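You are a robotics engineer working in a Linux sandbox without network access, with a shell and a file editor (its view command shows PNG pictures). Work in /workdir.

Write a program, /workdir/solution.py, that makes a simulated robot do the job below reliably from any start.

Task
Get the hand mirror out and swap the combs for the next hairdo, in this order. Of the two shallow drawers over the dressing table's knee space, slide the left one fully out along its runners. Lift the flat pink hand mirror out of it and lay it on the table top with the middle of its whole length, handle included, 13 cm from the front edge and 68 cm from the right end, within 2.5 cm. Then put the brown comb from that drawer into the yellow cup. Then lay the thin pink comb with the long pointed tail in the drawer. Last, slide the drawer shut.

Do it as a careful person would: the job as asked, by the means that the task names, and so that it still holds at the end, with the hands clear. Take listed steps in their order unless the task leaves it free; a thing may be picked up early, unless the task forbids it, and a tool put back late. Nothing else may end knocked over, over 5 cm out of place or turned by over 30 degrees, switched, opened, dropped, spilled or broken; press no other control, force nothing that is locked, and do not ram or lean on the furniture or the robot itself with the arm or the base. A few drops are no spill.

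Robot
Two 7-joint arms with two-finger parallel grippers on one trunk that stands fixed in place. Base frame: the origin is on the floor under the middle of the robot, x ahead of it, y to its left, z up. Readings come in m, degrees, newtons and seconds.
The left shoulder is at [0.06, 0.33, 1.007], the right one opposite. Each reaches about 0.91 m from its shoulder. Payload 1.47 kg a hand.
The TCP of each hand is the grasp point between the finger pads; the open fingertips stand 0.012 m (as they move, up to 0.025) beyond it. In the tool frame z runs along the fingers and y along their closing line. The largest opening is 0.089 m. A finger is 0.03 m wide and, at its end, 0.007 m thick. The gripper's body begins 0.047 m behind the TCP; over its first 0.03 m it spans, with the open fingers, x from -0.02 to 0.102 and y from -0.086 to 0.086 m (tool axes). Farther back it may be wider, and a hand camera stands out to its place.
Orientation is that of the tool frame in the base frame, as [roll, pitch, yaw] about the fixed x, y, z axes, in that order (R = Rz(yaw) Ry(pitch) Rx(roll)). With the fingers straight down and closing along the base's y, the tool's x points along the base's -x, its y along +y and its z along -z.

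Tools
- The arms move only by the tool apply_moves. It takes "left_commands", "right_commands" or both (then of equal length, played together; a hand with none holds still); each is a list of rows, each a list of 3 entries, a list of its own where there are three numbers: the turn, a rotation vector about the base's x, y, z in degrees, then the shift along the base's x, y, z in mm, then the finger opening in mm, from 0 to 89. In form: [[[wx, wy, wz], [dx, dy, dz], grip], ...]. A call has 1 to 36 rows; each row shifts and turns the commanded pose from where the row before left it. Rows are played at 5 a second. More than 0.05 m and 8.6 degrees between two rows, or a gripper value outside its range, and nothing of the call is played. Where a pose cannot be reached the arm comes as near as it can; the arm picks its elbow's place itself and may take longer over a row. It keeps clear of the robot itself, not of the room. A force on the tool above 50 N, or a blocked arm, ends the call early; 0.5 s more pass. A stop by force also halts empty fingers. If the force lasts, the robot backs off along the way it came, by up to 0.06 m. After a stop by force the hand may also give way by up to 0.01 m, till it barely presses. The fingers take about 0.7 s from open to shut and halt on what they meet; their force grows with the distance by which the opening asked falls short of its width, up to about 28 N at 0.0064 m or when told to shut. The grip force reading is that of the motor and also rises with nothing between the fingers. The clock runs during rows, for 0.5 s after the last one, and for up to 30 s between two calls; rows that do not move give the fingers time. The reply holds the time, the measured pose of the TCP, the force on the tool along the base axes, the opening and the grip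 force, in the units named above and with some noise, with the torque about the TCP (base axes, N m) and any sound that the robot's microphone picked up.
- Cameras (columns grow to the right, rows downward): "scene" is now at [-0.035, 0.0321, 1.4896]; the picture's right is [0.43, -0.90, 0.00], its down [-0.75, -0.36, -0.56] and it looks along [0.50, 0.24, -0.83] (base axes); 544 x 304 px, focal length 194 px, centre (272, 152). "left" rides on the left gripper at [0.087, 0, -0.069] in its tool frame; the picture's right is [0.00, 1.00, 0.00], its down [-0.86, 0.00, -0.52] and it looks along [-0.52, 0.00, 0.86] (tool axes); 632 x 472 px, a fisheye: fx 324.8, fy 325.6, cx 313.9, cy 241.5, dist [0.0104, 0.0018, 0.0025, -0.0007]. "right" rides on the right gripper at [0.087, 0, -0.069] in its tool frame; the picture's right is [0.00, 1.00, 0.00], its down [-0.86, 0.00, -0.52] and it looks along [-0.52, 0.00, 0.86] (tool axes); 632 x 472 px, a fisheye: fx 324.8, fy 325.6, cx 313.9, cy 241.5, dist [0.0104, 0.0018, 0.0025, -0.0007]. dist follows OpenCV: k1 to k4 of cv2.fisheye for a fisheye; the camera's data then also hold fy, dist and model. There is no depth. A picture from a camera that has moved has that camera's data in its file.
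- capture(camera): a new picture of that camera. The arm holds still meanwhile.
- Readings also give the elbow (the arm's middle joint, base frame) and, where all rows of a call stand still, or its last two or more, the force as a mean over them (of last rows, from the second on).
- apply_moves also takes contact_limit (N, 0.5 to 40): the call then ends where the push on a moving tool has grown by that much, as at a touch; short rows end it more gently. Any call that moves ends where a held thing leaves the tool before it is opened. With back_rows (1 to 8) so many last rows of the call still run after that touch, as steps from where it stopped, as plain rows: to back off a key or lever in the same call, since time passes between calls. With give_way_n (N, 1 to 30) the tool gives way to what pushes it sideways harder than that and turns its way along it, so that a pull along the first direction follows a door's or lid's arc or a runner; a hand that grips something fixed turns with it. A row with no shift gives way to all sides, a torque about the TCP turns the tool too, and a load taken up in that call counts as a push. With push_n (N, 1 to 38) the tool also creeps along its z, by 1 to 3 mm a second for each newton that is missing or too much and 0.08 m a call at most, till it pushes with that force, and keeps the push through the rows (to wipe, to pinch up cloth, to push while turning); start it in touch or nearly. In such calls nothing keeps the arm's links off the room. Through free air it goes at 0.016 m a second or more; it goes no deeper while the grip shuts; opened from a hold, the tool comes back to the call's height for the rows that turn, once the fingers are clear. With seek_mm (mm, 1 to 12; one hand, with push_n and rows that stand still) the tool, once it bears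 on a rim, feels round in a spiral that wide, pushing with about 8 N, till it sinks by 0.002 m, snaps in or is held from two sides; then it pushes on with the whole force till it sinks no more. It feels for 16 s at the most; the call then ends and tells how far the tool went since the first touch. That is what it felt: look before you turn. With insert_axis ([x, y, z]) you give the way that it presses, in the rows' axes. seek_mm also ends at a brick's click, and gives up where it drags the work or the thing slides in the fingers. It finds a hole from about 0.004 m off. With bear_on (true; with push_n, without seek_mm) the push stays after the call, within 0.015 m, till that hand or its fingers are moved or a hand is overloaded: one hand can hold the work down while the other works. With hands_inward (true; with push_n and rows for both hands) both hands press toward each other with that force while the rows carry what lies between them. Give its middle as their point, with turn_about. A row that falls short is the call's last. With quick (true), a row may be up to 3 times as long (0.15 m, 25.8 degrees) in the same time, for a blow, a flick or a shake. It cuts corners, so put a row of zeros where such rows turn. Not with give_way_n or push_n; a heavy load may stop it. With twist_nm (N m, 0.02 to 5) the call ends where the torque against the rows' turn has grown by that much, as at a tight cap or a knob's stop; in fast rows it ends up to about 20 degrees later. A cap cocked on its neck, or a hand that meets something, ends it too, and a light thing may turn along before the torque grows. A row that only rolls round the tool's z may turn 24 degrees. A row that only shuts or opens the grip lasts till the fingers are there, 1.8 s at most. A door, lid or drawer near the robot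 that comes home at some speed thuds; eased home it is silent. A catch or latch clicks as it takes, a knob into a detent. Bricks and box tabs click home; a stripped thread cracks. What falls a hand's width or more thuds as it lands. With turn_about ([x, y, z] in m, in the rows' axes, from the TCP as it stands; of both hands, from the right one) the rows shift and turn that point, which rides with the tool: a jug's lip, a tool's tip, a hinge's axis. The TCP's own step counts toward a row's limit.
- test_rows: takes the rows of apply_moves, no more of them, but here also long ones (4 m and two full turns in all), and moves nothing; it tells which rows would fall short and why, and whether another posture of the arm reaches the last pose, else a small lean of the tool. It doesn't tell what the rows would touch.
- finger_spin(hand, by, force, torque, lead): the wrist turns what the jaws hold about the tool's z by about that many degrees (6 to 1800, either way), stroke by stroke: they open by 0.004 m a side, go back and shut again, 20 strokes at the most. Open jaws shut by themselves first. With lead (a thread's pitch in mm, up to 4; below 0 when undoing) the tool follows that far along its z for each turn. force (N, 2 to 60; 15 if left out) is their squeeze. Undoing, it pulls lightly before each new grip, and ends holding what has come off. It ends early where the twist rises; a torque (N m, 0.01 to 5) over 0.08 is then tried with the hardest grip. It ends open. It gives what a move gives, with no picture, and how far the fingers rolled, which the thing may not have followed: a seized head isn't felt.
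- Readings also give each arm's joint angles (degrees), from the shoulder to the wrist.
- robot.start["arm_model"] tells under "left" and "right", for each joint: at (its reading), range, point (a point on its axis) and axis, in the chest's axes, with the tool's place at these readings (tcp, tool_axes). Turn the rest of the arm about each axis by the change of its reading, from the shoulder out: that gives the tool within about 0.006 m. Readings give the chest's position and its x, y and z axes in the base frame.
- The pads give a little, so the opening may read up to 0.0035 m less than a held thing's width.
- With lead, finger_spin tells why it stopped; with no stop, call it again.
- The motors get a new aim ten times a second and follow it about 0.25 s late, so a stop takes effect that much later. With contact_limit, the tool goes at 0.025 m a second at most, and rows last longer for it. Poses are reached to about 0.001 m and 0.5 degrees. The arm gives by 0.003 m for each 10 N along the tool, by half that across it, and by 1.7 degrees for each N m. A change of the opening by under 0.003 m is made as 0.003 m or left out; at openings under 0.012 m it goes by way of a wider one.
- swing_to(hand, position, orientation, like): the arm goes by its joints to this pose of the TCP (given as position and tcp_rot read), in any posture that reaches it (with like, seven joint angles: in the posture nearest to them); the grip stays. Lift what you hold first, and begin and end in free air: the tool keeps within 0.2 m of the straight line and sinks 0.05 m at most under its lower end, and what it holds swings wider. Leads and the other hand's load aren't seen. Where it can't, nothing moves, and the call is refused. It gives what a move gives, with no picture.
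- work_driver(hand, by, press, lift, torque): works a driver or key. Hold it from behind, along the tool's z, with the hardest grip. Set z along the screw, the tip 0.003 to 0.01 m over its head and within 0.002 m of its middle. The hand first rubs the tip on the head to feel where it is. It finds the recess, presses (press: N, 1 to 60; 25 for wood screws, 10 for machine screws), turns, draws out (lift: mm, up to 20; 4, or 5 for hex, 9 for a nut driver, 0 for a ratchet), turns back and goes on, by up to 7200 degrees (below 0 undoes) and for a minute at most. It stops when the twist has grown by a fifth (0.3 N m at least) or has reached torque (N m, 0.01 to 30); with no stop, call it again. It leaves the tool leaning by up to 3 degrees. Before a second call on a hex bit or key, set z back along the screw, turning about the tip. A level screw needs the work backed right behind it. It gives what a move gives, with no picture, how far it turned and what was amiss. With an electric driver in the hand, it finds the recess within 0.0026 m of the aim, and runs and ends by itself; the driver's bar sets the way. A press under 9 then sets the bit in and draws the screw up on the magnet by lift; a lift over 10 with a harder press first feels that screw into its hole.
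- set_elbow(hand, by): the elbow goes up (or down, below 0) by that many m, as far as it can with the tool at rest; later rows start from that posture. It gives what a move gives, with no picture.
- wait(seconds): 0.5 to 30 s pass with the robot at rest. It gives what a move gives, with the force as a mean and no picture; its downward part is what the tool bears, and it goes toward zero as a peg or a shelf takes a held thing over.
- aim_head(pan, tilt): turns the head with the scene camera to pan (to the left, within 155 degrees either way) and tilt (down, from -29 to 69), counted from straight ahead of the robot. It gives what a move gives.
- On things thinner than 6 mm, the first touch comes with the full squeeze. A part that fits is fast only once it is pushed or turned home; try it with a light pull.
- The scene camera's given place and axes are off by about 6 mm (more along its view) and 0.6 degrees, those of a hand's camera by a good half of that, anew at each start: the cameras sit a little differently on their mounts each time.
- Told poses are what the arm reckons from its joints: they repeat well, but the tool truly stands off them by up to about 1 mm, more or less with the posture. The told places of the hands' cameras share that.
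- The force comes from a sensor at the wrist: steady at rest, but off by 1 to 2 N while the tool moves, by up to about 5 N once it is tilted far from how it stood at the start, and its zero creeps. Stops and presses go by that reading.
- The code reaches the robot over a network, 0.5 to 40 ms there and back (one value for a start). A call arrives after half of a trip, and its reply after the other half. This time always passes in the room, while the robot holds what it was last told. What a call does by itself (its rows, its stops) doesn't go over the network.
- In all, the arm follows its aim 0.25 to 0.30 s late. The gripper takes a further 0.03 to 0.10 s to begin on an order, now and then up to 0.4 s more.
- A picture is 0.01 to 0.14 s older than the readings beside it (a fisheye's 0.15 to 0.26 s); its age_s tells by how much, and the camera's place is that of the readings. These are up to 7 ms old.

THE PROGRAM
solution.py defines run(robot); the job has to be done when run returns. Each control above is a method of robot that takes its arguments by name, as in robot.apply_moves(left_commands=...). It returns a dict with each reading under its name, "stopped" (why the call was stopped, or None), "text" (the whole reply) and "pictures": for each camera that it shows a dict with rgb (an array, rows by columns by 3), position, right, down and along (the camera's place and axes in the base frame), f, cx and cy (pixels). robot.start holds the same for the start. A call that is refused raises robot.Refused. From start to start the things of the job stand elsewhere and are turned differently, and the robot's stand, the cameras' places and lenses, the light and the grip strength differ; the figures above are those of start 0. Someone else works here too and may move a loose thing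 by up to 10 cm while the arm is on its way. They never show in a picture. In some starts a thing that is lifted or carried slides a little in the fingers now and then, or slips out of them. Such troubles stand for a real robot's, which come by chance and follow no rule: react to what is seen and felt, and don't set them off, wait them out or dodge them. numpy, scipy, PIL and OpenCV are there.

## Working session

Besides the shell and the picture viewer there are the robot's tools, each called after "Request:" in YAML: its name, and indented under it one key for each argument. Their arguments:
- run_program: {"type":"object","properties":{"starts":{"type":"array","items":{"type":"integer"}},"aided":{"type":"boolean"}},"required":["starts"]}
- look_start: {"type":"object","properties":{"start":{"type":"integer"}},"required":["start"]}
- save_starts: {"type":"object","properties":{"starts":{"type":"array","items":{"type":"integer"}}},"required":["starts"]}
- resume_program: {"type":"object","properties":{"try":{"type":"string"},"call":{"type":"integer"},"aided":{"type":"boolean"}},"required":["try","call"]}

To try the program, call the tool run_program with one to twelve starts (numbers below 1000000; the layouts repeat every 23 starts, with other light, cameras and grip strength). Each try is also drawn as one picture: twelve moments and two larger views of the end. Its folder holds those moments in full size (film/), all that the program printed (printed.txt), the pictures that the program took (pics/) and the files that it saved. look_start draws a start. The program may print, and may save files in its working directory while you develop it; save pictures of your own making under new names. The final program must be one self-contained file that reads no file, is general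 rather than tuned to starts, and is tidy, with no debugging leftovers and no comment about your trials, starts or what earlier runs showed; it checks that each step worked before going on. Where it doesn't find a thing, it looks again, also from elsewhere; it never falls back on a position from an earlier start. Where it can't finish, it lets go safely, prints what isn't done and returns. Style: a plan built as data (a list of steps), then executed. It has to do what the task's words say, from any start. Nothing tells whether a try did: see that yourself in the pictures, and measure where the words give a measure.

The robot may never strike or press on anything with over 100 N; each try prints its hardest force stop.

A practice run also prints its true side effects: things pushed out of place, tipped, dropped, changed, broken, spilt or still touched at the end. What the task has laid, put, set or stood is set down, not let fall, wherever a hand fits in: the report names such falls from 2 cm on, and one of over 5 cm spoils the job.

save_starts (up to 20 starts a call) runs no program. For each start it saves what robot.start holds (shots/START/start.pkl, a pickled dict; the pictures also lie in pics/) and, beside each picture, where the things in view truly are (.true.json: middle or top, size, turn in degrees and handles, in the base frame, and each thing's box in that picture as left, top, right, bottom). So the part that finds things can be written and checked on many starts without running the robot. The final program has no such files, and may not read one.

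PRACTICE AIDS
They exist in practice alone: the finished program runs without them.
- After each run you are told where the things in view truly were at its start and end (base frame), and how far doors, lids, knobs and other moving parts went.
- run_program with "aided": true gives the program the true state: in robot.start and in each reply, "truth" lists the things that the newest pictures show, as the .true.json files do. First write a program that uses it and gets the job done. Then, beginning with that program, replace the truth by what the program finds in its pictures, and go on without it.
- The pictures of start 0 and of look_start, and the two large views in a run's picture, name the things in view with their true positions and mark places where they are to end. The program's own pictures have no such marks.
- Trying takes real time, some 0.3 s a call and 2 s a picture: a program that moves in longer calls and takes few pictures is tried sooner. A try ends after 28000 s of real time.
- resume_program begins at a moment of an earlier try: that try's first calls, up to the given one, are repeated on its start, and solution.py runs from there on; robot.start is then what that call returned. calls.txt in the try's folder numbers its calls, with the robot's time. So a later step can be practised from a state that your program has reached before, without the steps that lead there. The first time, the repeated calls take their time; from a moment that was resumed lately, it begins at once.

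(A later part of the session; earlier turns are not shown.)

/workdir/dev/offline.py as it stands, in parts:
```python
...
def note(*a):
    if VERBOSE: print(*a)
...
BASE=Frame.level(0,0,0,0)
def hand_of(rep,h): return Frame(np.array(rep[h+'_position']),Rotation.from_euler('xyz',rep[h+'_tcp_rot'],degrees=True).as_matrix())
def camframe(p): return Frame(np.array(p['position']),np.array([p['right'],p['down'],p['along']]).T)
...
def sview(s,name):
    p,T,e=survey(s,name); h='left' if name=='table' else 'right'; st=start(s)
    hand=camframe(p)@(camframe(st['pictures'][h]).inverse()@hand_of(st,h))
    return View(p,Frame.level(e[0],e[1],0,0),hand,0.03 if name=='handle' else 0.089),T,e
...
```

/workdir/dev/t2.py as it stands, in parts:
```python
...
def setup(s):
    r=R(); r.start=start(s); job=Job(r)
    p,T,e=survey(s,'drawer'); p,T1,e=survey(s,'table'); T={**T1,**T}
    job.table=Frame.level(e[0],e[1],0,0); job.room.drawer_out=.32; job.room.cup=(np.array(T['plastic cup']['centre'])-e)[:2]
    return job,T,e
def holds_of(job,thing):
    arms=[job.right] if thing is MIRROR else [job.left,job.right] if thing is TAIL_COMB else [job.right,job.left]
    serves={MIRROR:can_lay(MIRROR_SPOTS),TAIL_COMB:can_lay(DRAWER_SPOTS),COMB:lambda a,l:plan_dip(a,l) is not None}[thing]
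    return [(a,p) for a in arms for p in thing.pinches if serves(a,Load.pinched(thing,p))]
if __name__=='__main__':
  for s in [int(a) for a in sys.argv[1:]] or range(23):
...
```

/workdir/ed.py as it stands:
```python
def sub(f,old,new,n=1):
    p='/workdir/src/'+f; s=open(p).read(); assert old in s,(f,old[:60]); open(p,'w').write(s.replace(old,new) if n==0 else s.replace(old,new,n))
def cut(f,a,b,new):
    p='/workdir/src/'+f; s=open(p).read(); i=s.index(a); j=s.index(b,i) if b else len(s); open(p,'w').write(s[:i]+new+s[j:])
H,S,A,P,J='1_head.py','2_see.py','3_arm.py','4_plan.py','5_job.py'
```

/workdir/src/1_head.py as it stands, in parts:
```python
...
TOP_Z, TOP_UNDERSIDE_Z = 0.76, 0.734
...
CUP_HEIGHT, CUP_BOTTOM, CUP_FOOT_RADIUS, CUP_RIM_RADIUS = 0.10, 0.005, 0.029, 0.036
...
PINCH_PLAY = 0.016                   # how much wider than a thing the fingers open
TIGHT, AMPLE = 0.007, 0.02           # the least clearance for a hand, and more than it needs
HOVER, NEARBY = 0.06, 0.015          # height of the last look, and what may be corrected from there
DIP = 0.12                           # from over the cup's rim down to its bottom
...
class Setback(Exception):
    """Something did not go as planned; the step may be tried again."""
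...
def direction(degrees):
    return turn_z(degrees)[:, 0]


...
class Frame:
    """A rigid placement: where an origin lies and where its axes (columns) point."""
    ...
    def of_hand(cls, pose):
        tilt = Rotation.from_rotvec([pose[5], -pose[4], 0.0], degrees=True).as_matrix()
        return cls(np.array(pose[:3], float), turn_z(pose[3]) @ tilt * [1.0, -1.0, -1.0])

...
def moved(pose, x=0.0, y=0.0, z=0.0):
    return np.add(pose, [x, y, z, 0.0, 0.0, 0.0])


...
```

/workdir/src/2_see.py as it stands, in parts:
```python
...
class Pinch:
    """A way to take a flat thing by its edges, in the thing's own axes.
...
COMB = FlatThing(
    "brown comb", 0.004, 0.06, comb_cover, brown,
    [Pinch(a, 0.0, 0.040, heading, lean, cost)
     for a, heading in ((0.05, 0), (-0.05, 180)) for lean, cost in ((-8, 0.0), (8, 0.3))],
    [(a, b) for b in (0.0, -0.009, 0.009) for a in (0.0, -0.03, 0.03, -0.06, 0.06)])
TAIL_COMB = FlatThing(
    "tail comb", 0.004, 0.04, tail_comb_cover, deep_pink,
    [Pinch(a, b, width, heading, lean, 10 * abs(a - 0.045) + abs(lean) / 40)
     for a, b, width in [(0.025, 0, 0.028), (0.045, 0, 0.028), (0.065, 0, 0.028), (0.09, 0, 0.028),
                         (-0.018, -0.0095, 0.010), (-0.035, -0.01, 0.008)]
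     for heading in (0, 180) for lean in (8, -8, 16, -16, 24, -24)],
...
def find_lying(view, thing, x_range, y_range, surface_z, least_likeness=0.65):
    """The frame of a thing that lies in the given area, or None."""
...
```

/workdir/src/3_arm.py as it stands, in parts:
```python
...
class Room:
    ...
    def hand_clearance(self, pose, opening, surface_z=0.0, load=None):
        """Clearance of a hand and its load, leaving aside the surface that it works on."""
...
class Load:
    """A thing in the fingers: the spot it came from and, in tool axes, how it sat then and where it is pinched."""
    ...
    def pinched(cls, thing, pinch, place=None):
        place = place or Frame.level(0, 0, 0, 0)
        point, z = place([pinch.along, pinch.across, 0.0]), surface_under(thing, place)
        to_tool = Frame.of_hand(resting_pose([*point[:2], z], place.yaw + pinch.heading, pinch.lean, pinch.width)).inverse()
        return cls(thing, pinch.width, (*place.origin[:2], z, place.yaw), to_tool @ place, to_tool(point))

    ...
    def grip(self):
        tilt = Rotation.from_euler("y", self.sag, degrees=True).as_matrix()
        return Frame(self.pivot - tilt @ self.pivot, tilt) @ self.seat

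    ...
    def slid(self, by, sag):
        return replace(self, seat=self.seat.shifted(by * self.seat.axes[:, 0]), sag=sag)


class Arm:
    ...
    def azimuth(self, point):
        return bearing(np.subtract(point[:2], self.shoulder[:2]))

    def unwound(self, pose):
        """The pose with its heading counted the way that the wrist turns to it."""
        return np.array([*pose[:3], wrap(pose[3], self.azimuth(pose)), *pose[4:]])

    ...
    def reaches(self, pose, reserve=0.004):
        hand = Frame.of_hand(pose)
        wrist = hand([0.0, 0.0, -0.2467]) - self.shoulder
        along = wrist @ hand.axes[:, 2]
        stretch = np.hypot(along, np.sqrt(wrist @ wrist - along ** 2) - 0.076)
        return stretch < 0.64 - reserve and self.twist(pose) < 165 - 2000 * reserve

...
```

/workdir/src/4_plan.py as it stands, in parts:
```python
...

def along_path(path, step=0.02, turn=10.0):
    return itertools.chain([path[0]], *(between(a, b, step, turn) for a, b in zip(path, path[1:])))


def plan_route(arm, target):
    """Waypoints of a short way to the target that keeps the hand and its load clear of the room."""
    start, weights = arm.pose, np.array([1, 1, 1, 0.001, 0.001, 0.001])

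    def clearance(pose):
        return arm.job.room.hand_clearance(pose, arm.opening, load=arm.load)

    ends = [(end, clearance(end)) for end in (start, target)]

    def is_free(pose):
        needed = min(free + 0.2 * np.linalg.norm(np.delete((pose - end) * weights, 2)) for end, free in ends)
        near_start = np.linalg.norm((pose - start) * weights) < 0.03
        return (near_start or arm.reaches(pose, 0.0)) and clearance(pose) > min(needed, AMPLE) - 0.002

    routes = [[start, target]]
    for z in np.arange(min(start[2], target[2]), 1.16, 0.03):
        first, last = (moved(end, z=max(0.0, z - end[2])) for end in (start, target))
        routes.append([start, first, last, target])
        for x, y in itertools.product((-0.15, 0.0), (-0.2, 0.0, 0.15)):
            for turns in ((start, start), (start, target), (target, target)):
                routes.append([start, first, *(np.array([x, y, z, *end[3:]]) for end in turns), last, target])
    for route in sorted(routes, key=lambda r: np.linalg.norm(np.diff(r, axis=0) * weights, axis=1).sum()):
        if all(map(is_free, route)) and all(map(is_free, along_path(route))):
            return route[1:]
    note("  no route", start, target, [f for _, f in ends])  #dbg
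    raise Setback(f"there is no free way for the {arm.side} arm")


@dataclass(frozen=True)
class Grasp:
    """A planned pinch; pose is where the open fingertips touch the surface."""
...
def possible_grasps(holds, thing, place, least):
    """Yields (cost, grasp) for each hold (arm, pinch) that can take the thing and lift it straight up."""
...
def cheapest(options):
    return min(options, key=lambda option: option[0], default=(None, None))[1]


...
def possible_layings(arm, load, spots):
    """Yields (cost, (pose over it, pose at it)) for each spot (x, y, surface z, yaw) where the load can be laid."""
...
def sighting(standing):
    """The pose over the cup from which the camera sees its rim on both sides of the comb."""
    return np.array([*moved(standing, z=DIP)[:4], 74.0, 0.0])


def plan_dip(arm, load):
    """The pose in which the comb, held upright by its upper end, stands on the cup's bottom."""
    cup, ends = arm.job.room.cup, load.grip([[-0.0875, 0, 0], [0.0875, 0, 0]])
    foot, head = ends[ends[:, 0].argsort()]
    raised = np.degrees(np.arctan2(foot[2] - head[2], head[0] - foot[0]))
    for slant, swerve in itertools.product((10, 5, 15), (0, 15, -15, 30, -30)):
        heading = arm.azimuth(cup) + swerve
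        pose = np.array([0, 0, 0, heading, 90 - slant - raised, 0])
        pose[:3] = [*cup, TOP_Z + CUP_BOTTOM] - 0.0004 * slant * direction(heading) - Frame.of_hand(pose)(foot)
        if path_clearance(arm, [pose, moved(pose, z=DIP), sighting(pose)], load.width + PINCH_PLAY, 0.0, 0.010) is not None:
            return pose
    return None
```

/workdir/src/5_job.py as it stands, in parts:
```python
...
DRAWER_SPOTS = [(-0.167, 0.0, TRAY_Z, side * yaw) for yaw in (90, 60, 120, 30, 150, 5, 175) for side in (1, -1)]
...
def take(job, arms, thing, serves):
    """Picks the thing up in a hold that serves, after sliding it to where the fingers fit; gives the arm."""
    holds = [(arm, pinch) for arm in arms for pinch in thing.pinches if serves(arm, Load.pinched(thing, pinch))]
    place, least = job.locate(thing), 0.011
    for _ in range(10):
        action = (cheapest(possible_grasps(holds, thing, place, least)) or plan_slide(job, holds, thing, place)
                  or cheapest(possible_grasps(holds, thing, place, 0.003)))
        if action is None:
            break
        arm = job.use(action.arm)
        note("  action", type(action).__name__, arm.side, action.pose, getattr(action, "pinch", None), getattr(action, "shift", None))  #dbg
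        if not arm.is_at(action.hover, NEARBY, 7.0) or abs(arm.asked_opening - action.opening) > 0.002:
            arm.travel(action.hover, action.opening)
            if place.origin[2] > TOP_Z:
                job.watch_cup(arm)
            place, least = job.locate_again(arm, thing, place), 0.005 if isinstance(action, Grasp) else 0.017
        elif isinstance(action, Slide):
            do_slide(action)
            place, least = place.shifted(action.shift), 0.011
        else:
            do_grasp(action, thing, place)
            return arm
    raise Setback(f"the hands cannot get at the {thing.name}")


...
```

```bash
cd /workdir && cat > dev/t6.py <<'E'
exec(open('/workdir/dev/t2.py').read().split("if __name__")[0])
for s in range(23):
    job,T,e=setup(s); out=[]
    for arm in (job.right,job.left):
        t=arm.side[0]+':'
        for lean in (-24,-16,-8,8,16,24):
            ld=Load.pinched(COMB,Pinch(0.05,0,0.04,0,lean,0))
            t+=' %d['%lean+''.join('x' if plan_dip(arm,ld.slid(0,sag)) is not None else '.' for sag in (-8,0,8))+']'
        out.append(t)
    print(s,job.room.cup,*out)
job,T,e=setup(3); arm=job.right
for lean,sag in ((-8,0),(-8,7),(-16,0),(16,0)):
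    load=Load.pinched(COMB,Pinch(0.05,0,0.04,0,lean,0)).slid(0,sag)
    cup, ends = arm.job.room.cup, load.grip([[-0.0875, 0, 0], [0.0875, 0, 0]])
    foot, head = ends[ends[:, 0].argsort()]
    raised = np.degrees(np.arctan2(foot[2] - head[2], head[0] - foot[0]))
    for slant in (10,5,15):
        heading = arm.azimuth(cup)
        pose = np.array([0, 0, 0, heading, 90 - slant - raised, 0])
        pose[:3] = [*cup, TOP_Z + CUP_BOTTOM] - 0.0004 * slant * direction(heading) - Frame.of_hand(pose)(foot)
        print(lean,sag,slant,pose,[(arm.reaches(p),round(job.room.hand_clearance(p,0.056),4)) for p in (pose,moved(pose,z=DIP),sighting(pose))])
E
python3 dev/t6.py
```

```text
0 [ 0.043 -0.058] r: -24[xxx] -16[xxx] -8[xxx] 8[xxx] 16[xxx] 24[.xx] l: -24[xxx] -16[xxx] -8[xxx] 8[xxx] 16[xxx] 24[xxx]
1 [0.149 0.097] r: -24[xxx] -16[xxx] -8[xxx] 8[xxx] 16[xxx] 24[.xx] l: -24[xxx] -16[xxx] -8[xxx] 8[xxx] 16[xxx] 24[.xx]
2 [ 0.178 -0.029] r: -24[xxx] -16[xxx] -8[xxx] 8[xxx] 16[xxx] 24[.xx] l: -24[xxx] -16[xxx] -8[xxx] 8[xxx] 16[xxx] 24[.xx]
3 [ 0.104 -0.076] r: -24[xxx] -16[xxx] -8[xxx] 8[xxx] 16[xxx] 24[.xx] l: -24[xxx] -16[xxx] -8[xxx] 8[xxx] 16[xxx] 24[xxx]
4 [ 0.064 -0.077] r: -24[xxx] -16[xxx] -8[xxx] 8[xxx] 16[xxx] 24[.xx] l: -24[xxx] -16[xxx] -8[xxx] 8[xxx] 16[xxx] 24[xxx]
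5 [ 0.036 -0.045] r: -24[xxx] -16[xxx] -8[xxx] 8[xxx] 16[xxx] 24[.xx] l: -24[xxx] -16[xxx] -8[xxx] 8[xxx] 16[xxx] 24[xxx]
6 [ 0.096 -0.114] r: -24[xxx] -16[xxx] -8[xxx] 8[xxx] 16[xxx] 24[.xx] l: -24[xxx] -16[xxx] -8[xxx] 8[xxx] 16[xxx] 24[xxx]
7 [ 0.046 -0.013] r: -24[xxx] -16[xxx] -8[xxx] 8[xxx] 16[xxx] 24[.xx] l: -24[xxx] -16[xxx] -8[xxx] 8[xxx] 16[xxx] 24[xxx]
8 [ 0.168 -0.09 ] r: -24[xxx] -16[xxx] -8[xxx] 8[xxx] 16[xxx] 24[.xx] l: -24[xxx] -16[xxx] -8[xxx] 8[xxx] 16[xxx] 24[.xx]
9 [0.037 0.069] r: -24[xxx] -16[xxx] -8[xxx] 8[xxx] 16[xxx] 24[xxx] l: -24[xxx] -16[xxx] -8[xxx] 8[xxx] 16[xxx] 24[xxx]
10 [ 0.1   -0.076] r: -24[xxx] -16[xxx] -8[xxx] 8[xxx] 16[xxx] 24[.xx] l: -24[xxx] -16[xxx] -8[xxx] 8[xxx] 16[xxx] 24[xxx]
11 [0.182 0.041] r: -24[xx.] -16[xxx] -8[xxx] 8[xxx] 16[.xx] 24[..x] l: -24[xxx] -16[xxx] -8[xxx] 8[xxx] 16[xxx] 24[.xx]
12 [ 0.052 -0.022] r: -24[xxx] -16[xxx] -8[xxx] 8[xxx] 16[xxx] 24[xxx] l: -24[xxx] -16[xxx] -8[xxx] 8[xxx] 16[xxx] 24[xxx]
13 [ 0.122 -0.086] r: -24[xxx] -16[xxx] -8[xxx] 8[xxx] 16[xxx] 24[xxx] l: -24[xxx] -16[xxx] -8[xxx] 8[xxx] 16[xxx] 24[.xx]
14 [ 0.053 -0.028] r: -24[xxx] -16[xxx] -8[xxx] 8[xxx] 16[xxx] 24[xxx] l: -24[xxx] -16[xxx] -8[xxx] 8[xxx] 16[xxx] 24[xxx]
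15 [ 0.042 -0.104] r: -24[xxx] -16[xxx] -8[xxx] 8[xxx] 16[xxx] 24[xxx] l: -24[xxx] -16[xxx] -8[xxx] 8[xxx] 16[xxx] 24[xxx]
16 [ 0.052 -0.1  ] r: -24[xxx] -16[xxx] -8[xxx] 8[xxx] 16[xxx] 24[xxx] l: -24[xxx] -16[xxx] -8[xxx] 8[xxx] 16[xxx] 24[xxx]
17 [0.193 0.052] r: -24[xx.] -16[xxx] -8[xxx] 8[.xx] 16[..x] 24[...] l: -24[xxx] -16[xxx] -8[xxx] 8[xxx] 16[.xx] 24[..x]
18 [0.132 0.039] r: -24[xxx] -16[xxx] -8[xxx] 8[xxx] 16[xxx] 24[xxx] l: -24[xxx] -16[xxx] -8[xxx] 8[xxx] 16[xxx] 24[xxx]
19 [0.153 0.033] r: -24[xxx] -16[xxx] -8[xxx] 8[xxx] 16[xxx] 24[.xx] l: -24[xxx] -16[xxx] -8[xxx] 8[xxx] 16[xxx] 24[.xx]
20 [ 0.127 -0.084] r: -24[xxx] -16[xxx] -8[xxx] 8[xxx] 16[xxx] 24[.xx] l: -24[xxx] -16[xxx] -8[xxx] 8[xxx] 16[xxx] 24[xxx]
21 [0.095 0.042] r: -24[xxx] -16[xxx] -8[xxx] 8[xxx] 16[xxx] 24[xxx] l: -24[xxx] -16[xxx] -8[xxx] 8[xxx] 16[xxx] 24[xxx]
22 [ 0.084 -0.042] r: -24[xxx] -16[xxx] -8[xxx] 8[xxx] 16[xxx] 24[.xx] l: -24[xxx] -16[xxx] -8[xxx] 8[xxx] 16[xxx] 24[xxx]
-8 0 10 [ 0.099 -0.078  0.893 27.623 72.     0.   ] [(np.True_, np.float64(0.0122)), (np.True_, np.float64(0.1208)), (np.True_, np.float64(0.1175))]
-8 0 5 [ 0.091 -0.082  0.893 27.623 77.     0.   ] [(np.True_, np.float64(0.0131)), (np.True_, np.float64(0.112)), (np.True_, np.float64(0.1169))]
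-8 0 15 [ 0.107 -0.074  0.893 27.623 67.     0.   ] [(np.True_, np.float64(0.0105)), (np.True_, np.float64(0.1288)), (np.True_, np.float64(0.1171))]
-8 7 10 [ 0.099 -0.078  0.896 27.623 65.     0.   ] [(np.True_, np.float64(0.0136)), (np.True_, np.float64(0.1336)), (np.True_, np.float64(0.1206))]
-8 7 5 [ 0.09  -0.083  0.896 27.623 70.     0.   ] [(np.True_, np.float64(0.0141)), (np.True_, np.float64(0.1265)), (np.True_, np.float64(0.1199))]
-8 7 15 [ 0.107 -0.074  0.896 27.623 60.     0.   ] [(np.True_, np.float64(0.0122)), (np.True_, np.float64(0.1322)), (np.True_, np.float64(0.1203))]
-16 0 10 [ 0.099 -0.078  0.897 27.623 64.     0.   ] [(np.True_, np.float64(0.0141)), (np.True_, np.float64(0.1341)), (np.True_, np.float64(0.1213))]
-16 0 5 [ 0.09  -0.083  0.896 27.623 69.     0.   ] [(np.True_, np.float64(0.0146)), (np.True_, np.float64(0.1289)), (np.True_, np.float64(0.1207))]
-16 0 15 [ 0.107 -0.074  0.897 27.623 59.     0.   ] [(np.True_, np.float64(0.0127)), (np.True_, np.float64(0.1327)), (np.True_, np.float64(0.121))]
16 0 10 [ 0.101 -0.077  0.913 27.623 96.     0.   ] [(np.True_, np.float64(0.0217)), (np.True_, np.float64(0.1001)), (np.True_, np.float64(0.1369))]
16 0 5 [  0.091  -0.082   0.912  27.623 101.      0.   ] [(np.True_, np.float64(0.0198)), (np.True_, np.float64(0.0898)), (np.True_, np.float64(0.1364))]
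16 0 15 [ 0.111 -0.072  0.912 27.623 91.     0.   ] [(np.True_, np.float64(0.0251)), (np.True_, np.float64(0.1098)), (np.True_, np.float64(0.1363))]
```

```bash
cd /workdir && ./L 025_start3 "STEP put the brown" 200 | grep -E 'in hand|load est|dip|SETBACK|action|cup ' | head -50; ./L 025_start2 "STEP put the brown" 200 | grep -E 'in hand|load est|dip|SETBACK|action' | head -30
```

```text
69 capture left | hand mirror [0.131 -0.2817 0.766 ] -60.0 0 | comb [-0.0437 0.0029 0.652 ] -85.0 0 | pink tail comb [0.095 0.1192 0.762 ] -30.0 0 | plastic cup [0.1065 -0.0717 0.81 ] 145.0 0
 cup [0.108 -0.073] 0.86 0.00
73 capture right | hand mirror [0.131 -0.2817 0.766 ] -60.0 0 | comb [-0.0437 0.0029 0.652 ] -85.0 0 | pink tail comb [0.095 0.1192 0.762 ] -30.0 0 | plastic cup [0.1065 -0.0717 0.81 ] 145.0 0
 action Slide right [-0.0518 0.0008 0.682 0. 45. 0. ] None [-0.06 0. 0. ]
77 capture right | hand mirror [0.131 -0.2817 0.766 ] -60.0 0 | comb [-0.0437 0.0029 0.652 ] -85.0 0 | pink tail comb [0.095 0.1192 0.762 ] -30.0 0 | plastic cup [0.1065 -0.0717 0.81 ] 145.0 0
 action Slide right [-0.051 0.0038 0.682 0. 45. 0. ] None [-0.06 0. 0. ]
 action Grasp right [-0.1094 0.0654 0.6734 94.8 8. 0. ] Pinch(along=0.05, across=0.0, width=0.04, heading=0, lean=8, cost=0.3) None
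87 capture right | hand mirror [0.131 -0.2817 0.766 ] -60.0 0 | comb [-0.0987 0.0037 0.652 ] -85.0 0 | pink tail comb [0.095 0.1192 0.762 ] -30.0 0 | plastic cup [0.1065 -0.0717 0.81 ] 145.0 0
 action Grasp right [-0.1048 0.0668 0.6734 95.4 8. 0. ] Pinch(along=0.05, across=0.0, width=0.04, heading=0, lean=8, cost=0.3) None
95 capture right | hand mirror [0.131 -0.2817 0.766 ] -60.0 0 | comb [-0.0987 0.0037 0.706 ] -85.0 4 | pink tail comb [0.095 0.1192 0.762 ] -30.0 0 | plastic cup [0.1065 -0.0717 0.81 ] 145.0 0
 in hand 0.0035 10.0 like 0.77 before 0.0 0.71
 load est [-0.1006 0.0092 0.7027] sag 10.0 true [-0.0987 0.0037 0.706 ] 4
97 capture left | hand mirror [0.131 -0.2817 0.766 ] -60.0 0 | comb [-0.0987 0.0037 0.706 ] -85.0 5 | pink tail comb [0.095 0.1192 0.762 ] -30.0 0 | plastic cup [0.1065 -0.0717 0.81 ] 145.0 0
 cup [0.108 -0.073] 0.87 0.00
 dip right [0.109 -0.0725 0.9159 27.6283 78. 0. ]
SETBACK put the brown comb into the yellow cup stopped in row 25 (right hand): the held thing left the tool; the commanded pose is now the measured one
106 capture left | hand mirror [0.131 -0.2817 0.766 ] -60.0 0 | comb [-0.1716 -0.0555 0.652 ] 176.0 180 | pink tail comb [0.095 0.1192 0.762 ] -30.0 0 | plastic cup [0.1075 -0.0717 0.81 ] 145.0 0
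 cup [0.108 -0.073] 0.86 0.00
108 capture right | hand mirror [0.131 -0.2817 0.766 ] -60.0 0 | comb [-0.1716 -0.0555 0.652 ] 176.0 180 | pink tail comb [0.095 0.1192 0.762 ] -30.0 0 | plastic cup [0.1075 -0.0717 0.81 ] 145.0 0
 cup [0.1065 -0.0645] 0.85 0.00
111 capture left | hand mirror [0.131 -0.2817 0.766 ] -60.0 0 | comb [-0.1716 -0.0555 0.652 ] 176.0 180 | pink tail comb [0.095 0.1192 0.762 ] -30.0 0 | plastic cup [0.1075 -0.0717 0.81 ] 145.0 0
 cup [0.108 -0.0705] 0.77 0.00
115 capture right | hand mirror [0.131 -0.2817 0.766 ] -60.0 0 | comb [-0.1716 -0.0555 0.652 ] 176.0 180 | pink tail comb [0.095 0.1192 0.762 ] -30.0 0 | plastic cup [0.1075 -0.0717 0.81 ] 145.0 0
 cup [0.1075 -0.0705] 0.84 0.00
118 capture left | hand mirror [0.131 -0.2817 0.766 ] -60.0 0 | comb [-0.1716 -0.0555 0.652 ] 176.0 180 | pink tail comb [0.095 0.1192 0.762 ] -30.0 0 | plastic cup [0.1075 -0.0717 0.81 ] 145.0 0
 cup [0.1085 -0.0715] 0.86 0.00
122 capture right | hand mirror [0.131 -0.2817 0.766 ] -60.0 0 | comb [-0.1716 -0.0555 0.652 ] 176.0 180 | pink tail comb [0.095 0.1192 0.762 ] -30.0 0 | plastic cup [0.1075 -0.0717 0.81 ] 145.0 0
 action Slide right [-0.1687 -0.0593 0.6826 -45. 25. 0. ] None [0.053 0.053 0. ]
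126 capture right | hand mirror [0.131 -0.2817 0.766 ] -60.0 0 | comb [-0.1716 -0.0555 0.652 ] 176.0 180 | pink tail comb [0.095 0.1192 0.762 ] -30.0 0 | plastic cup [0.1075 -0.0717 0.81 ] 145.0 0
 action Slide right [-0.1889 -0.0522 0.6808 0. 10. 0. ] None [0.0424 0.0424 0. ]
129 capture right | hand mirror [0.131 -0.2817 0.766 ] -60.0 0 | comb [-0.1716 -0.0555 0.652 ] 176.0 180 | pink tail comb [0.095 0.1192 0.762 ] -30.0 0 | plastic cup [0.1075 -0.0717 0.81 ] 145.0 0
 action Slide right [-0.1919 -0.0518 0.6808 0. 10. 0. ] None [0.053 0.053 0. ]
 action Grasp right [-0.1575 0.0018 0.6734 175.8 -8. 0. ] Pinch(along=0.05, across=0.0, width=0.04, heading=0, lean=-8, cost=0.0) None
 action Grasp right [-0.1657 -0.0094 0.6734 175.8 -8. 0. ] Pinch(along=0.05, across=0.0, width=0.04, heading=0, lean=-8, cost=0.0) None
145 capture right | hand mirror [0.131 -0.2817 0.766 ] -60.0 0 | comb [-0.1277 -0.0124 0.71 ] 175.0 180 | pink tail comb [0.095 0.1192 0.762 ] -30.0 0 | plastic cup [0.1075 -0.0717 0.81 ] 145.0 0
 in hand 0.0043 5.0 like 0.72 before 0.0 0.62
 load est [-0.1326 -0.0115 0.7067] sag 5.0 true [-0.1277 -0.0124 0.71 ] 180
147 capture left | hand mirror [0.131 -0.2817 0.766 ] -60.0 0 | comb [-0.1277 -0.0124 0.71 ] 175.0 180 | pink tail comb [0.095 0.1192 0.762 ] -30.0 0 | plastic cup [0.1075 -0.0717 0.81 ] 145.0 0
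 cup [0.1085 -0.0715] 0.86 0.00
SETBACK put the brown comb into the yellow cup the cup is out of reach
153 capture right | hand mirror [0.131 -0.2817 0.766 ] -60.0 0 | comb [-0.1687 -0.0015 0.681 ] 30.0 175 | pink tail comb [0.095 0.1192 0.762 ] -30.0 0 | plastic cup [0.1075 -0.0717 0.81 ] 145.0 0
 in hand 0.0043 9.2 like 0.62 before 5.0 0.60
 load est [-0.1674 0.0005 0.6779] sag 5.0 true [-0.1687 -0.0015 0.681 ] 175
163 capture left | hand mirror [0.131 -0.2817 0.766 ] -60.0 0 | comb [-0.1687 -0.0025 0.652 ] 30.0 180 | pink tail comb [0.095 0.1192 0.762 ] -30.0 0 | plastic cup [0.1075 -0.0717 0.81 ] 145.0 0
 cup [0.1085 -0.0715] 0.86 0.00
165 capture right | hand mirror [0.131 -0.2817 0.766 ] -60.0 0 | comb [-0.1687 -0.0025 0.652 ] 30.0 180 | pink tail comb [0.095 0.1192 0.762 ] -30.0 0 | plastic cup [0.1075 -0.0717 0.81 ] 145.0 0
 cup [0.1065 -0.065 ] 0.85 0.00
168 capture left | hand mirror [0.131 -0.2817 0.766 ] -60.0 0 | comb [-0.1687 -0.0025 0.652 ] 30.0 180 | pink tail comb [0.095 0.1192 0.762 ] -30.0 0 | plastic cup [0.1075 -0.0717 0.81 ] 145.0 0
 cup [0.108 -0.07 ] 0.77 0.00
172 capture right | hand mirror [0.131 -0.2817 0.766 ] -60.0 0 | comb [-0.1687 -0.0025 0.652 ] 30.0 180 | pink tail comb [0.095 0.1192 0.762 ] -30.0 0 | plastic cup [0.1075 -0.0717 0.81 ] 145.0 0
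 action Slide right [-0.0355 -0.0844 0.682 -45. 45. 0. ] None [-0.12 0. 0. ]
 action Slide right [-0.0369 -0.084 0.682 -45. 45. 0. ] None [-0.12 0. 0. ]
 action Slide right [-0.0971 -0.0789 0.682 -45. 45. 0. ] None [0. 0.075 0. ]
 action Slide right [-0.1158 -0.08 0.682 -45. 45. 0. ] None [0. 0.075 0. ]
 action Slide right [-0.1158 -0.0792 0.682 -45. 45. 0. ] None [0. 0.075 0. ]
 action Grasp right [-0.149 -0.0126 0.6734 -174.6 -8. 0. ] Pinch(along=0.05, across=0.0, width=0.04, heading=0, lean=-8, cost=0.0) None
 action Grasp right [-0.1498 -0.0234 0.6734 183.6 -8. 0. ] Pinch(along=-0.05, across=0.0, width=0.04, heading=180, lean=-8, cost=0.0) None
 in hand -0.0050 7.2 like 0.69 before 0.0 0.53
 load est [-0.117 -0.021 0.7051] sag 7.25 true [-0.1128 -0.02 0.71 ] 0
SETBACK put the brown comb into the yellow cup the cup is out of reach
 in hand 0.0000 7.2 like 0.73 before 7.2 0.73
 load est [-0.112 -0.0207 0.6768] sag 7.25 true [-0.1078 -0.02 0.682 ] 7
 action Grasp right [-0.146 -0.023 0.6734 -175.8 -8. 0. ] Pinch(along=0.05, across=0.0, width=0.04, heading=0, lean=-8, cost=0.0) None
 action Grasp right [-0.1468 -0.0241 0.6734 -176.4 -8. 0. ] Pinch(along=0.05, across=0.0, width=0.04, heading=0, lean=-8, cost=0.0) None
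 in hand 0.0035 7.0 like 0.68 before 0.0 0.57
 load est [-0.1127 -0.0225 0.706 ] sag 7.0 true [-0.1078 -0.022 0.711 ] 0
 dip right [0.1779 -0.0316 0.8928 23.3118 65. 0. ]
 in hand -0.0027 3.5 like 0.75 before 7.0 0.71
 load est [0.1991 -0.0234 0.9753] sag 7.0 true [0.1942 -0.026 0.971 ] 82
 dip right [0.1734 -0.0291 0.8928 23.5904 65. 0. ]
 dipped True [-0.0001 0.0001 -0.0002 -0.3089 -0.0993 0.3184]
 action Grasp left [0.149 0.1809 0.7865 42.6 16. 0. ] Pinch(along=0.045, across=0, width=0.028, heading=0, lean=16, cost=0.4) None
 action Grasp left [0.149 0.1801 0.7865 42.6 16. 0. ] Pinch(along=0.045, across=0, width=0.028, heading=0, lean=16, cost=0.4) None
 in hand -0.0007 0.0 like 0.85 before 0.0 0.84
 load est [0.1098 0.1443 0.8005] sag 0.0 true [0.1092 0.144 0.8 ] 0
 in hand -0.0007 0.0 like 0.90 before 0.0 0.90
 load est [-0.1665 -0.0005 0.6767] sag 0.0 true [-0.1668 0. 0.677 ] 1
```

```bash
cd /workdir && cat > /tmp/e.py <<'E'
from ed import *
cut(P,'def plan_route','@dataclass(frozen=True)\nclass Grasp','''def route_cost(route):
    """A route's length, with turns counted in; the way over the floor, where nothing may drop, counts more."""
    lengths = np.linalg.norm(np.diff(route, axis=0) * POSE_WEIGHTS, axis=1)
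    passed = np.linspace(route[:-1], route[1:], 12)
    over_floor = (passed[..., 0] < 0.04) & (np.abs(passed[..., 1]) > 0.08)
    return lengths @ (1 + 2 * over_floor.mean(0))


def possible_routes(start, target):
    """Straight, or up, across (maybe by a place with room to turn) and down; the cheapest first."""
    routes = [[start, target]]
    for z in np.arange(min(start[2], target[2]), 1.16, 0.03):
        first, last = (moved(end, z=max(0.0, z - end[2])) for end in (start, target))
        routes.append([start, first, last, target])
        for place, turns in itertools.product(TURNING_PLACES, ((start, start), (start, target), (target, target))):
            routes.append([start, first, *(np.array([*place, z, *end[3:]]) for end in turns), last, target])
    return sorted(routes, key=route_cost)


def plan_route(arm, target):
    """Waypoints of a short way to the target that keeps the hand and its load clear of the room."""
    start = arm.pose

    @lru_cache(maxsize=None)
    def clearance(*pose):
        return arm.job.room.hand_clearance(pose, arm.opening, load=arm.load)

    def is_free(pose):
        needed = min(clearance(*end) + 0.2 * np.linalg.norm(np.delete((pose - end) * POSE_WEIGHTS, 2))
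                     for end in (start, target))
        near_start = np.linalg.norm((pose - start) * POSE_WEIGHTS) < 0.03
        return (near_start or arm.reaches(pose, 0.0)) and clearance(*pose) > min(needed, margin) - 0.002

    sidesteps = [moved(start, *0.04 * direction(angle)) for angle in range(0, 360, 45)]
    sidesteps.sort(key=lambda pose: -clearance(*moved(pose, z=HOVER)))
    for margin, aside in itertools.product((AMPLE, TIGHT), [start] + sidesteps):
        if all(map(is_free, along_path([start, aside], 0.01))):
            for route in possible_routes(aside, target):
                if all(map(is_free, route)) and all(map(is_free, along_path(route))):
                    return route[1:] if aside is start else route
    note("  no route", start, target, clearance(*start), clearance(*target))  #dbg
    raise Setback(f"there is no free way for the {arm.side} arm")


''')
sub(P,'''def along_path(''','''POSE_WEIGHTS = np.array([1, 1, 1, 0.001, 0.001, 0.001])
TURNING_PLACES = [(-0.15, 0.0), (-0.02, 0.0), (0.05, -0.06), (0.05, 0.06),
                  (0.0, -0.2), (0.0, 0.15), (-0.15, -0.2), (-0.15, 0.15)]


def along_path(''')
sub(P,"load.width + PINCH_PLAY, 0.0, 0.010)","load.width + PINCH_PLAY, 0.0, 0.003)")
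E
python3 /tmp/e.py 2>&1 || (cp /tmp/e.py ./e_tmp.py && python3 e_tmp.py; rm e_tmp.py); grep -n "no route" runs/025_start{0,5,9}/log.txt | cut -c1-250; ./G 025_start9 | sed -n '/STEP lay the tail/,$p' | head -40
```

```text
runs/025_start0/log.txt:179:  no route [ 0.1498  0.0352  0.8255 73.9642 -8.1    -0.1987] [ -0.167   -0.0536   0.7014 -90.      -8.       0.    ] [np.float64(0.021412185741259332), np.float64(0.019499999999999795)]
runs/025_start0/log.txt:221:  no route [ 0.1569  0.0578  0.8249 73.9433  7.7    -0.0994] [ -0.167   -0.0764   0.7014 -90.       8.      -0.    ] [np.float64(0.016459966304472606), np.float64(0.019499999999999795)]
runs/025_start0/log.txt:224:  no route [ 0.1567  0.0578  0.8556 73.9433  7.7    -0.0994] [ -0.167   -0.0764   0.7014 -90.       8.      -0.    ] [np.float64(0.01696726451514316), np.float64(0.019499999999999795)]
runs/025_start0/log.txt:227:  no route [ 0.1569  0.0573  0.8853 73.9433  7.7    -0.0994] [ -0.167   -0.0764   0.7014 -90.       8.      -0.    ] [np.float64(0.01982061565990899), np.float64(0.019499999999999795)]
runs/025_start0/log.txt:230:  no route [ 0.157   0.0575  0.915  73.9433  7.7    -0.0994] [ -0.167   -0.0764   0.7014 -90.       8.      -0.    ] [np.float64(0.03694244694312803), np.float64(0.019499999999999795)]
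runs/025_start0/log.txt:233:  no route [ 0.1565  0.057   0.9447 73.9433  7.7    -0.0994] [ -0.167   -0.0764   0.7014 -90.       8.      -0.    ] [np.float64(0.026161871770222375), np.float64(0.019499999999999795)]
runs/025_start5/log.txt:173:  no route [  0.1397   0.0449   0.8253 -88.85     7.9     -0.    ] [ -0.177    0.0235   0.7013 -90.       8.      -0.    ] [np.float64(0.017960440612084322), np.float64(0.019499999999999795)]
runs/025_start5/log.txt:176:  no route [  0.1398   0.0448   0.8561 -88.85     7.9     -0.    ] [ -0.177    0.0235   0.7013 -90.       8.      -0.    ] [np.float64(0.015059462084368647), np.float64(0.019499999999999795)]
runs/025_start5/log.txt:179:  no route [  0.1397   0.0448   0.8862 -88.8431   7.9      0.0994] [ -0.177    0.0235   0.7013 -90.       8.      -0.    ] [np.float64(0.02084687402581753), np.float64(0.019499999999999795)]
runs/025_start5/log.txt:182:  no route [  0.1391   0.0451   0.9157 -88.85     7.9     -0.    ] [ -0.177    0.0235   0.7013 -90.       8.      -0.    ] [np.float64(0.02582750296916629), np.float64(0.019499999999999795)]
runs/025_start5/log.txt:185:  no route [  0.1393   0.0455   0.945  -88.85     7.9     -0.    ] [ -0.177    0.0235   0.7013 -90.       8.      -0.    ] [np.float64(0.039313299902339435), np.float64(0.019499999999999795)]
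runs/025_start9/log.txt:240:  no route [ 0.1055  0.1933  0.8255 99.743  -8.      0.0993] [ -0.157   -0.0235   0.7013 -90.      -8.       0.    ] [np.float64(0.020230105266296317), np.float64(0.019499999999999795)]
runs/025_start9/log.txt:282:  no route [ 0.1042  0.1938  0.8257 99.9635 -7.7    -0.1988] [ -0.157   -0.0235   0.7013 -90.      -8.       0.    ] [np.float64(0.020659629694532416), np.float64(0.019499999999999795)]
runs/025_start9/log.txt:324:  no route [ 0.1035  0.1923  0.8255 99.1298 -7.7     0.2982] [ -0.157   -0.0235   0.7013 -90.      -8.       0.    ] [np.float64(0.01910159268991897), np.float64(0.019499999999999795)]
STEP lay the tail comb in the drawer
 find tail comb [0.185 0.1705 0.762 ] -72.6 likeness 0.86 contrast 0.79
 action Slide left [0.1787 0.1655 0.7926 -45. 25. 0. ] None [-0.045 0. 0. ]
 find tail comb [0.1843 0.1683 0.762 ] -72.0 likeness 0.90 contrast 0.92
 action Slide left [0.1662 0.1962 0.7926 -45. 25. 0. ] None [-0.045 0. 0. ]
 find tail comb [0.185 0.1675 0.762 ] -72.0 likeness 0.90 contrast 0.92
 action Slide left [0.1669 0.1954 0.7926 -45. 25. 0. ] None [-0.045 0. 0. ]
 action Grasp left [0.1232 0.1868 0.7865 -72. 8. 0. ] -0.035 h0, lean=8
 find tail comb [0.119 0.1473 0.762 ] -83.4 likeness 0.85 contrast 0.85
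 action Slide left [0.1073 0.1786 0.7926 -45. 25. 0. ] None [0.03 0. 0. ]
 find tail comb [0.1175 0.1555 0.762 ] -82.8 likeness 0.90 contrast 0.92
 action Slide left [0.1106 0.1815 0.7908 -45. 10. 0. ] None [0.03 0. 0. ]
 find tail comb [0.1175 0.1555 0.762 ] -82.8 likeness 0.90 contrast 0.92
 action Slide left [0.1106 0.1815 0.7908 -45. 10. 0. ] None [0.03 0. 0. ]
 action Slide left [0.1406 0.1815 0.7908 -45. 10. 0. ] None [-0.026 0.015 0. ]
 find tail comb [0.1445 0.1548 0.762 ] -84.0 likeness 0.90 contrast 0.92
 action Slide left [0.1383 0.1811 0.7908 -45. 10. 0. ] None [-0.026 0.015 0. ]
 action Grasp left [0.1061 0.1922 0.7865 96. -8. 0. ] -0.035 h180, lean=-8
 find tail comb [0.12 0.1705 0.762 ] -79.8 likeness 0.90 contrast 0.90
SETBACK lay the tail comb in the drawer the hands cannot get at the tail comb
 find tail comb [0.1213 0.1728 0.762 ] -79.2 likeness 0.87 contrast 0.80
STEP lay the tail comb in the drawer
 find tail comb [0.1213 0.1728 0.762 ] -79.2 likeness 0.87 contrast 0.80
 action Grasp left [0.107 0.194 0.7865 100.8 -8. 0. ] -0.035 h180, lean=-8
 find tail comb [0.1198 0.172 0.762 ] -79.8 likeness 0.90 contrast 0.90
 action Grasp left [0.1057 0.1934 0.7865 100.2 -8. 0. ] -0.035 h180, lean=-8
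 touch True [0.0006 -0.0001 0.0005 0.029 -0. 0.298 ]
 in hand -0.0007 0.0 like 0.87 before 0.0 0.87
 load est [0.1193 0.1718 0.8012] sag 0.0 true [0.1192 0.1677 0.801 ] 0
 no route [0.1055 0.1933 0.8255 99.743 -8. 0.0993] [-0.157 -0.0235 0.7013 -90. -8. 0. ] [np.float64(0.020230105266296317), np.float64(0.01949999999999
SETBACK lay the tail comb in the drawer there is no free way for the left arm
 in hand 0.0000 0.0 like 0.83 before 0.0 0.83
 load est [0.1195 0.1721 0.7873] sag 0.0 true [0.1192 0.1677 0.787 ] 0
 laid TOUCH7
 find tail comb [0.1198 0.172 0.762 ] -80.4 likeness 0.87 contrast 0.80
STEP lay the tail comb in the drawer
 find tail comb [0.1198 0.172 0.762 ] -80.4 likeness 0.87 contrast 0.80
 action Grasp left [0.106 0.1936 0.7865 99.6 -8. 0. ] -0.035 h180, lean=-8
 find tail comb [0.1183 0.172 0.762 ] -80.4 likeness 0.90 contrast 0.90
 action Grasp left [0.1045 0.1936 0.7865 99.6 -8. 0. ] -0.035 h180, lean=-8
```

```bash
cd /workdir && cat > dev/t7.py <<'E'
exec(open('/workdir/dev/t2.py').read().split("if __name__")[0])
def put(arm,pose,opening,load=None):
    f=arm.job.table@Frame.of_hand(pose); r=arm.job.readings=dict(arm.job.readings)
    r[arm.side+'_position']=f.origin; r[arm.side+'_tcp_rot']=Rotation.from_matrix(f.axes).as_euler('xyz',degrees=True); r[arm.side+'_opening']=opening; arm.load=load
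if __name__=='__main__':
  rng=np.random.default_rng(1); n=bad=0; worst=0
  for s in [int(a) for a in sys.argv[1:]] or range(23):
    job,T,e=setup(s); job.room.cup_is_filled=True; thing=TAIL_COMB; holds=holds_of(job,thing); out=''
    v,_,_=sview(s,'table'); c=np.array(T['pink tail comb']['centre'])-e
    p0=find_lying(v,thing,(c[0]-.02,c[0]+.02),(c[1]-.02,c[1]+.02),TOP_Z)
    for k in range(6):
        place=Frame(c+(k>0)*np.array([*rng.uniform(-.06,.06,2),0]),p0.axes)
        if job.room.clearance(place(thing.outline)+[0,0,AMPLE])<0.003: continue
        gs=sorted(possible_grasps(holds,thing,place,.011),key=lambda o:o[0])[:2]
        for _,g in gs:
            arm=g.arm; load=Load.pinched(thing,g.pinch,place); put(arm,moved(g.pose,z=thing.lift),g.pinch.width,load)
            over,down=cheapest(possible_layings(arm,load,DRAWER_SPOTS)); t0=time.time(); n+=1
            try: r=plan_route(arm,arm.unwound(over)); out+=' %d/%.2f'%(len(r),route_cost([arm.pose]+r))
            except Setback: out+=' FAIL%s'%np.round(g.pose,2); bad+=1
            worst=max(worst,time.time()-t0)
            put(arm,arm.parking,.089)
    print(s,re.sub(' +',' ',out))
  print(n,bad,worst)
E
time python3 dev/t7.py
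```

```text
0  FAIL[ 0.13 0.05 0.79 71.4 -8. 0. ] FAIL[ 0.13 0.08 0.79 71.4 8. 0. ]
1  3/0.27 3/0.29 3/0.23 3/0.25 3/0.27 1/0.20 5/0.40 3/0.26 5/0.38 3/0.32 3/0.27 3/0.29
2  5/0.55 5/0.50 3/0.52 5/0.48 5/0.59 5/0.53 3/0.51 5/0.46 5/0.58 5/0.56 5/0.59 5/0.57
3  3/0.64 3/0.66 5/0.84 3/0.74 5/0.51 5/0.54 5/0.84 5/0.90 5/0.62 3/0.66 5/0.49 3/0.68
4  5/0.64 5/0.56 5/0.72 5/0.64 3/0.70 3/0.64 5/0.52 5/0.46 5/0.75 5/0.69 5/0.87 5/0.88
5  6/0.83 5/0.83 4/0.83 5/1.03 5/1.41
6  5/0.46 5/0.44 3/0.44 3/0.40 5/0.51 5/0.49 5/0.52 5/0.50 3/0.45 3/0.41 3/0.46 3/0.42
7  3/0.74 3/0.74
8  5/0.46 5/0.60 5/0.60 5/0.48 5/0.45 5/0.45 5/0.48 5/0.48 5/0.44 5/0.44 5/0.42 5/0.50
9  6/0.87
10  5/0.56 5/0.52 5/0.56 5/0.54 5/0.58 5/0.54 3/0.55 5/0.42 5/0.56 5/0.43 5/0.60 5/0.46
11  5/0.76 5/0.64 3/0.70 5/0.76 5/0.72 5/0.76 5/0.60 5/0.57 5/0.49 5/0.48
12 
13  5/0.86 5/0.82 5/0.43 3/0.62 3/0.64 5/0.45 5/0.48 3/0.62 5/0.45
14  5/0.81 5/1.15 5/0.84 5/0.96 5/1.17 5/0.82 3/0.82 5/0.98 6/0.78 5/1.08
15  3/0.66 5/0.80 3/0.76 3/0.82 3/0.59 3/0.67 3/0.67 5/0.78
16  5/0.65 5/0.53 5/0.88 5/0.52 5/0.88 5/0.57 5/0.83 5/0.97 5/0.89 5/0.55 5/0.61 5/0.88
17  3/0.36 5/0.40 3/0.34 3/0.38 5/0.37 3/0.39 3/0.46 3/0.46 5/0.48 5/0.47 5/0.42 5/0.46
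18 
19  3/0.44 3/0.44 3/0.26 3/0.24 3/0.35 3/0.44 5/0.50 5/0.50 3/0.49 5/0.62
20  3/0.47 3/0.59 5/0.44 5/0.56 5/0.78 5/0.76 5/0.88 5/0.83 3/0.51 3/0.65 5/0.85 5/0.90
21  6/1.57 5/0.92 5/1.08
22  3/0.69 5/0.64 3/0.65 5/0.81 5/0.94 5/1.02 3/0.63 5/0.56 5/0.61 5/0.75 5/0.92 5/0.92
192 2 1.5035910606384277
real	1m34.499s
user	1m32.276s
sys	0m2.081s
```

```bash
cd /workdir && grep -n "def route_cost\|def possible_routes\|def plan_route\|TURNING_PLACES" src/4_plan.py && cat > /tmp/t.py <<'E'
exec(open('/workdir/dev/t7.py').read().split("if __name__=='__main__':\n  rng")[0])
job,T,e=setup(0); job.room.cup_is_filled=True; thing=TAIL_COMB; holds=holds_of(job,thing)
v,_,_=sview(0,'table'); c=np.array(T['pink tail comb']['centre'])-e
place=find_lying(v,thing,(c[0]-.02,c[0]+.02),(c[1]-.02,c[1]+.02),TOP_Z)
print(job.room.cup,place.origin,place.yaw,job.left.shoulder)
g=cheapest(possible_grasps(holds,thing,place,.011))
if g is None:
    place=Frame(np.array([0.135,-0.02,0.762]),place.axes); g=cheapest(possible_grasps(holds,thing,place,.003))
arm=g.arm; load=Load.pinched(thing,g.pinch,place); print(g.pose,g.pinch)
for dy in (0,.04,.08,.12):
  for dx in (0,-.04,-.08):
    print(dx,dy,*['%s%.3f'%('+' if arm.reaches(p,0) else '!',job.room.hand_clearance(p,.028,load=load)) for p in [moved(g.pose,dx,dy,z) for z in np.arange(.04,.25,.03)]])
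E
python3 /tmp/t.py
```

```text
4:TURNING_PLACES = [(-0.15, 0.0), (-0.02, 0.0), (0.05, -0.06), (0.05, 0.06),
12:def route_cost(route):
20:def possible_routes(start, target):
26:        for place, turns in itertools.product(TURNING_PLACES, ((start, start), (start, target), (target, target))):
31:def plan_route(arm, target):
[ 0.043 -0.058] [ 0.161 -0.035  0.762] 71.4 [-0.54   0.148  1.007]
[ 0.159  0.053  0.785 71.4    8.     0.   ] Pinch(along=0.065, across=0, width=0.028, heading=0, lean=8, cost=0.4)
0 0 +0.020 +0.020 +0.024 !0.037 !0.026 !0.019 !0.041
-0.04 0 +-0.002 +-0.000 +0.008 +-0.002 +-0.013 +0.011 +0.041
-0.08 0 +-0.025 +-0.025 +-0.029 +-0.040 +-0.019 +0.011 +0.041
0 0.04 +0.039 +0.040 +0.036 +0.026 !0.015 !0.011 !0.041
-0.04 0.04 +0.002 +0.002 +-0.001 +-0.012 +-0.019 +0.011 +0.041
-0.08 0.04 +-0.028 +-0.028 +-0.031 +-0.042 +-0.019 +0.011 +0.041
0 0.08 +0.037 +0.037 +0.033 +0.023 +0.012 !0.011 !0.041
-0.04 0.08 +-0.002 +-0.002 +-0.006 +-0.016 +-0.019 +0.011 +0.041
-0.08 0.08 +-0.017 +-0.017 +-0.020 +-0.031 +-0.019 +0.011 +0.041
0 0.12 +0.039 +0.053 +0.049 +0.039 +0.028 !0.021 !0.041
-0.04 0.12 +0.026 +0.026 +0.022 +0.012 +0.001 +0.011 +0.041
-0.08 0.12 +0.020 +0.020 +0.016 +0.006 +-0.005 +0.011 +0.041
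```

```bash
cd /workdir && cat > e_tmp.py <<'E'
from ed import *
cut(P,'def possible_routes','@dataclass(frozen=True)\nclass Grasp','''def plain_routes(start, target, is_free):
    """Yields free ways, the cheapest first: straight, or up, across (maybe by a place to turn) and down."""
    routes = [[start, target]]
    for z in np.arange(min(start[2], target[2]), 1.16, 0.03):
        first, last = (moved(end, z=max(0.0, z - end[2])) for end in (start, target))
        routes.append([start, first, last, target])
        for place, turns in itertools.product(TURNING_PLACES, ((start, start), (start, target), (target, target))):
            routes.append([start, first, *(np.array([*place, z, *end[3:]]) for end in turns), last, target])
    for route in sorted(routes, key=route_cost):
        if all(map(is_free, route)) and all(map(is_free, along_path(route))):
            yield route


def straightened(route, is_free):
    """The route without the waypoints that it can do without."""
    for end in range(len(route) - 1, 0, -1):
        if end == 1 or all(map(is_free, along_path([route[0], route[end]]))):
            return route[:1] + straightened(route[end:], is_free)
    return route


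def winding_routes(start, target, is_free):
    """Yields free ways found by growing a tree of ways from either end toward the same random poses."""
    chance, turns = np.random.default_rng(0), list(along_path([start, target]))
    trees = outward, inward = [[start]], [[target]]
    for _ in range(1500):
        aim = np.array([*chance.uniform([-0.2, -0.3, 0.8], [0.22, 0.3, 1.1]), *chance.choice(turns)[3:]])
        for tree in trees:
            way = tree[np.linalg.norm(([way[-1] for way in tree] - aim) * POSE_WEIGHTS, axis=1).argmin()]
            onward = list(itertools.takewhile(is_free, along_path([way[-1], aim])))
            if len(onward) > 1:
                tree.append(way + onward[-1:])
        if np.allclose(outward[-1][-1], aim) and np.allclose(inward[-1][-1], aim):
            yield straightened(outward[-1] + inward[-1][-2::-1], is_free)


def plan_route(arm, target):
    """Waypoints of a short way to the target that keeps the hand and its load clear of the room."""
    start = arm.pose

    @lru_cache(maxsize=None)
    def clearance(*pose):
        return arm.job.room.hand_clearance(pose, arm.opening, load=arm.load)

    def is_free(pose):
        needed = min(clearance(*end) + 0.2 * np.linalg.norm(np.delete((pose - end) * POSE_WEIGHTS, 2))
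                     for end in (start, target))
        near_start = np.linalg.norm((pose - start) * POSE_WEIGHTS) < 0.03
        return (near_start or arm.reaches(pose, 0.0)) and clearance(*pose) > min(needed, margin) - 0.002

    for margin in (AMPLE, TIGHT):
        for search, count in ((plain_routes, 1), (winding_routes, 12)):
            routes = list(itertools.islice(search(start, target, is_free), count))
            if routes:
                note("  route", search.__name__, margin, *np.round(min(routes, key=route_cost), 2)) if search is winding_routes or margin < AMPLE else None  #dbg
                return min(routes, key=route_cost)[1:]
    note("  no route", start, target, clearance(*start), clearance(*target))  #dbg
    raise Setback(f"there is no free way for the {arm.side} arm")


''')
sub(P,'''TURNING_PLACES = [(-0.15, 0.0), (-0.02, 0.0), (0.05, -0.06), (0.05, 0.06),
                  (0.0, -0.2), (0.0, 0.15), (-0.15, -0.2), (-0.15, 0.15)]''','''TURNING_PLACES = [(-0.15, 0.0), (-0.02, 0.0), (0.05, -0.06), (0.05, 0.06), (0.0, -0.2), (0.0, 0.15)]''')
E
python3 e_tmp.py; rm e_tmp.py; time python3 dev/t7.py 0 5 7 9 14 21 22
```

```text
0  4/1.04 5/1.21
5  3/0.84 5/1.21 4/1.15
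7  6/1.73 3/1.46 6/1.27 4/1.09 4/1.22 4/1.87
9 
14  5/0.81 5/0.78 5/0.83 5/0.81 5/0.71 5/0.74 5/1.12 5/0.84 5/0.85 5/0.86 5/0.85
21  3/1.24 5/1.09 4/0.93 3/1.60 5/1.07 5/0.94
22  3/0.69 5/0.64 5/0.93 5/0.98 3/0.73 3/0.63 3/0.74 3/0.77 5/1.01 5/0.89 5/1.03 5/0.92
40 0 1.2047042846679688
real	0m36.193s
user	0m35.276s
sys	0m0.764s
```

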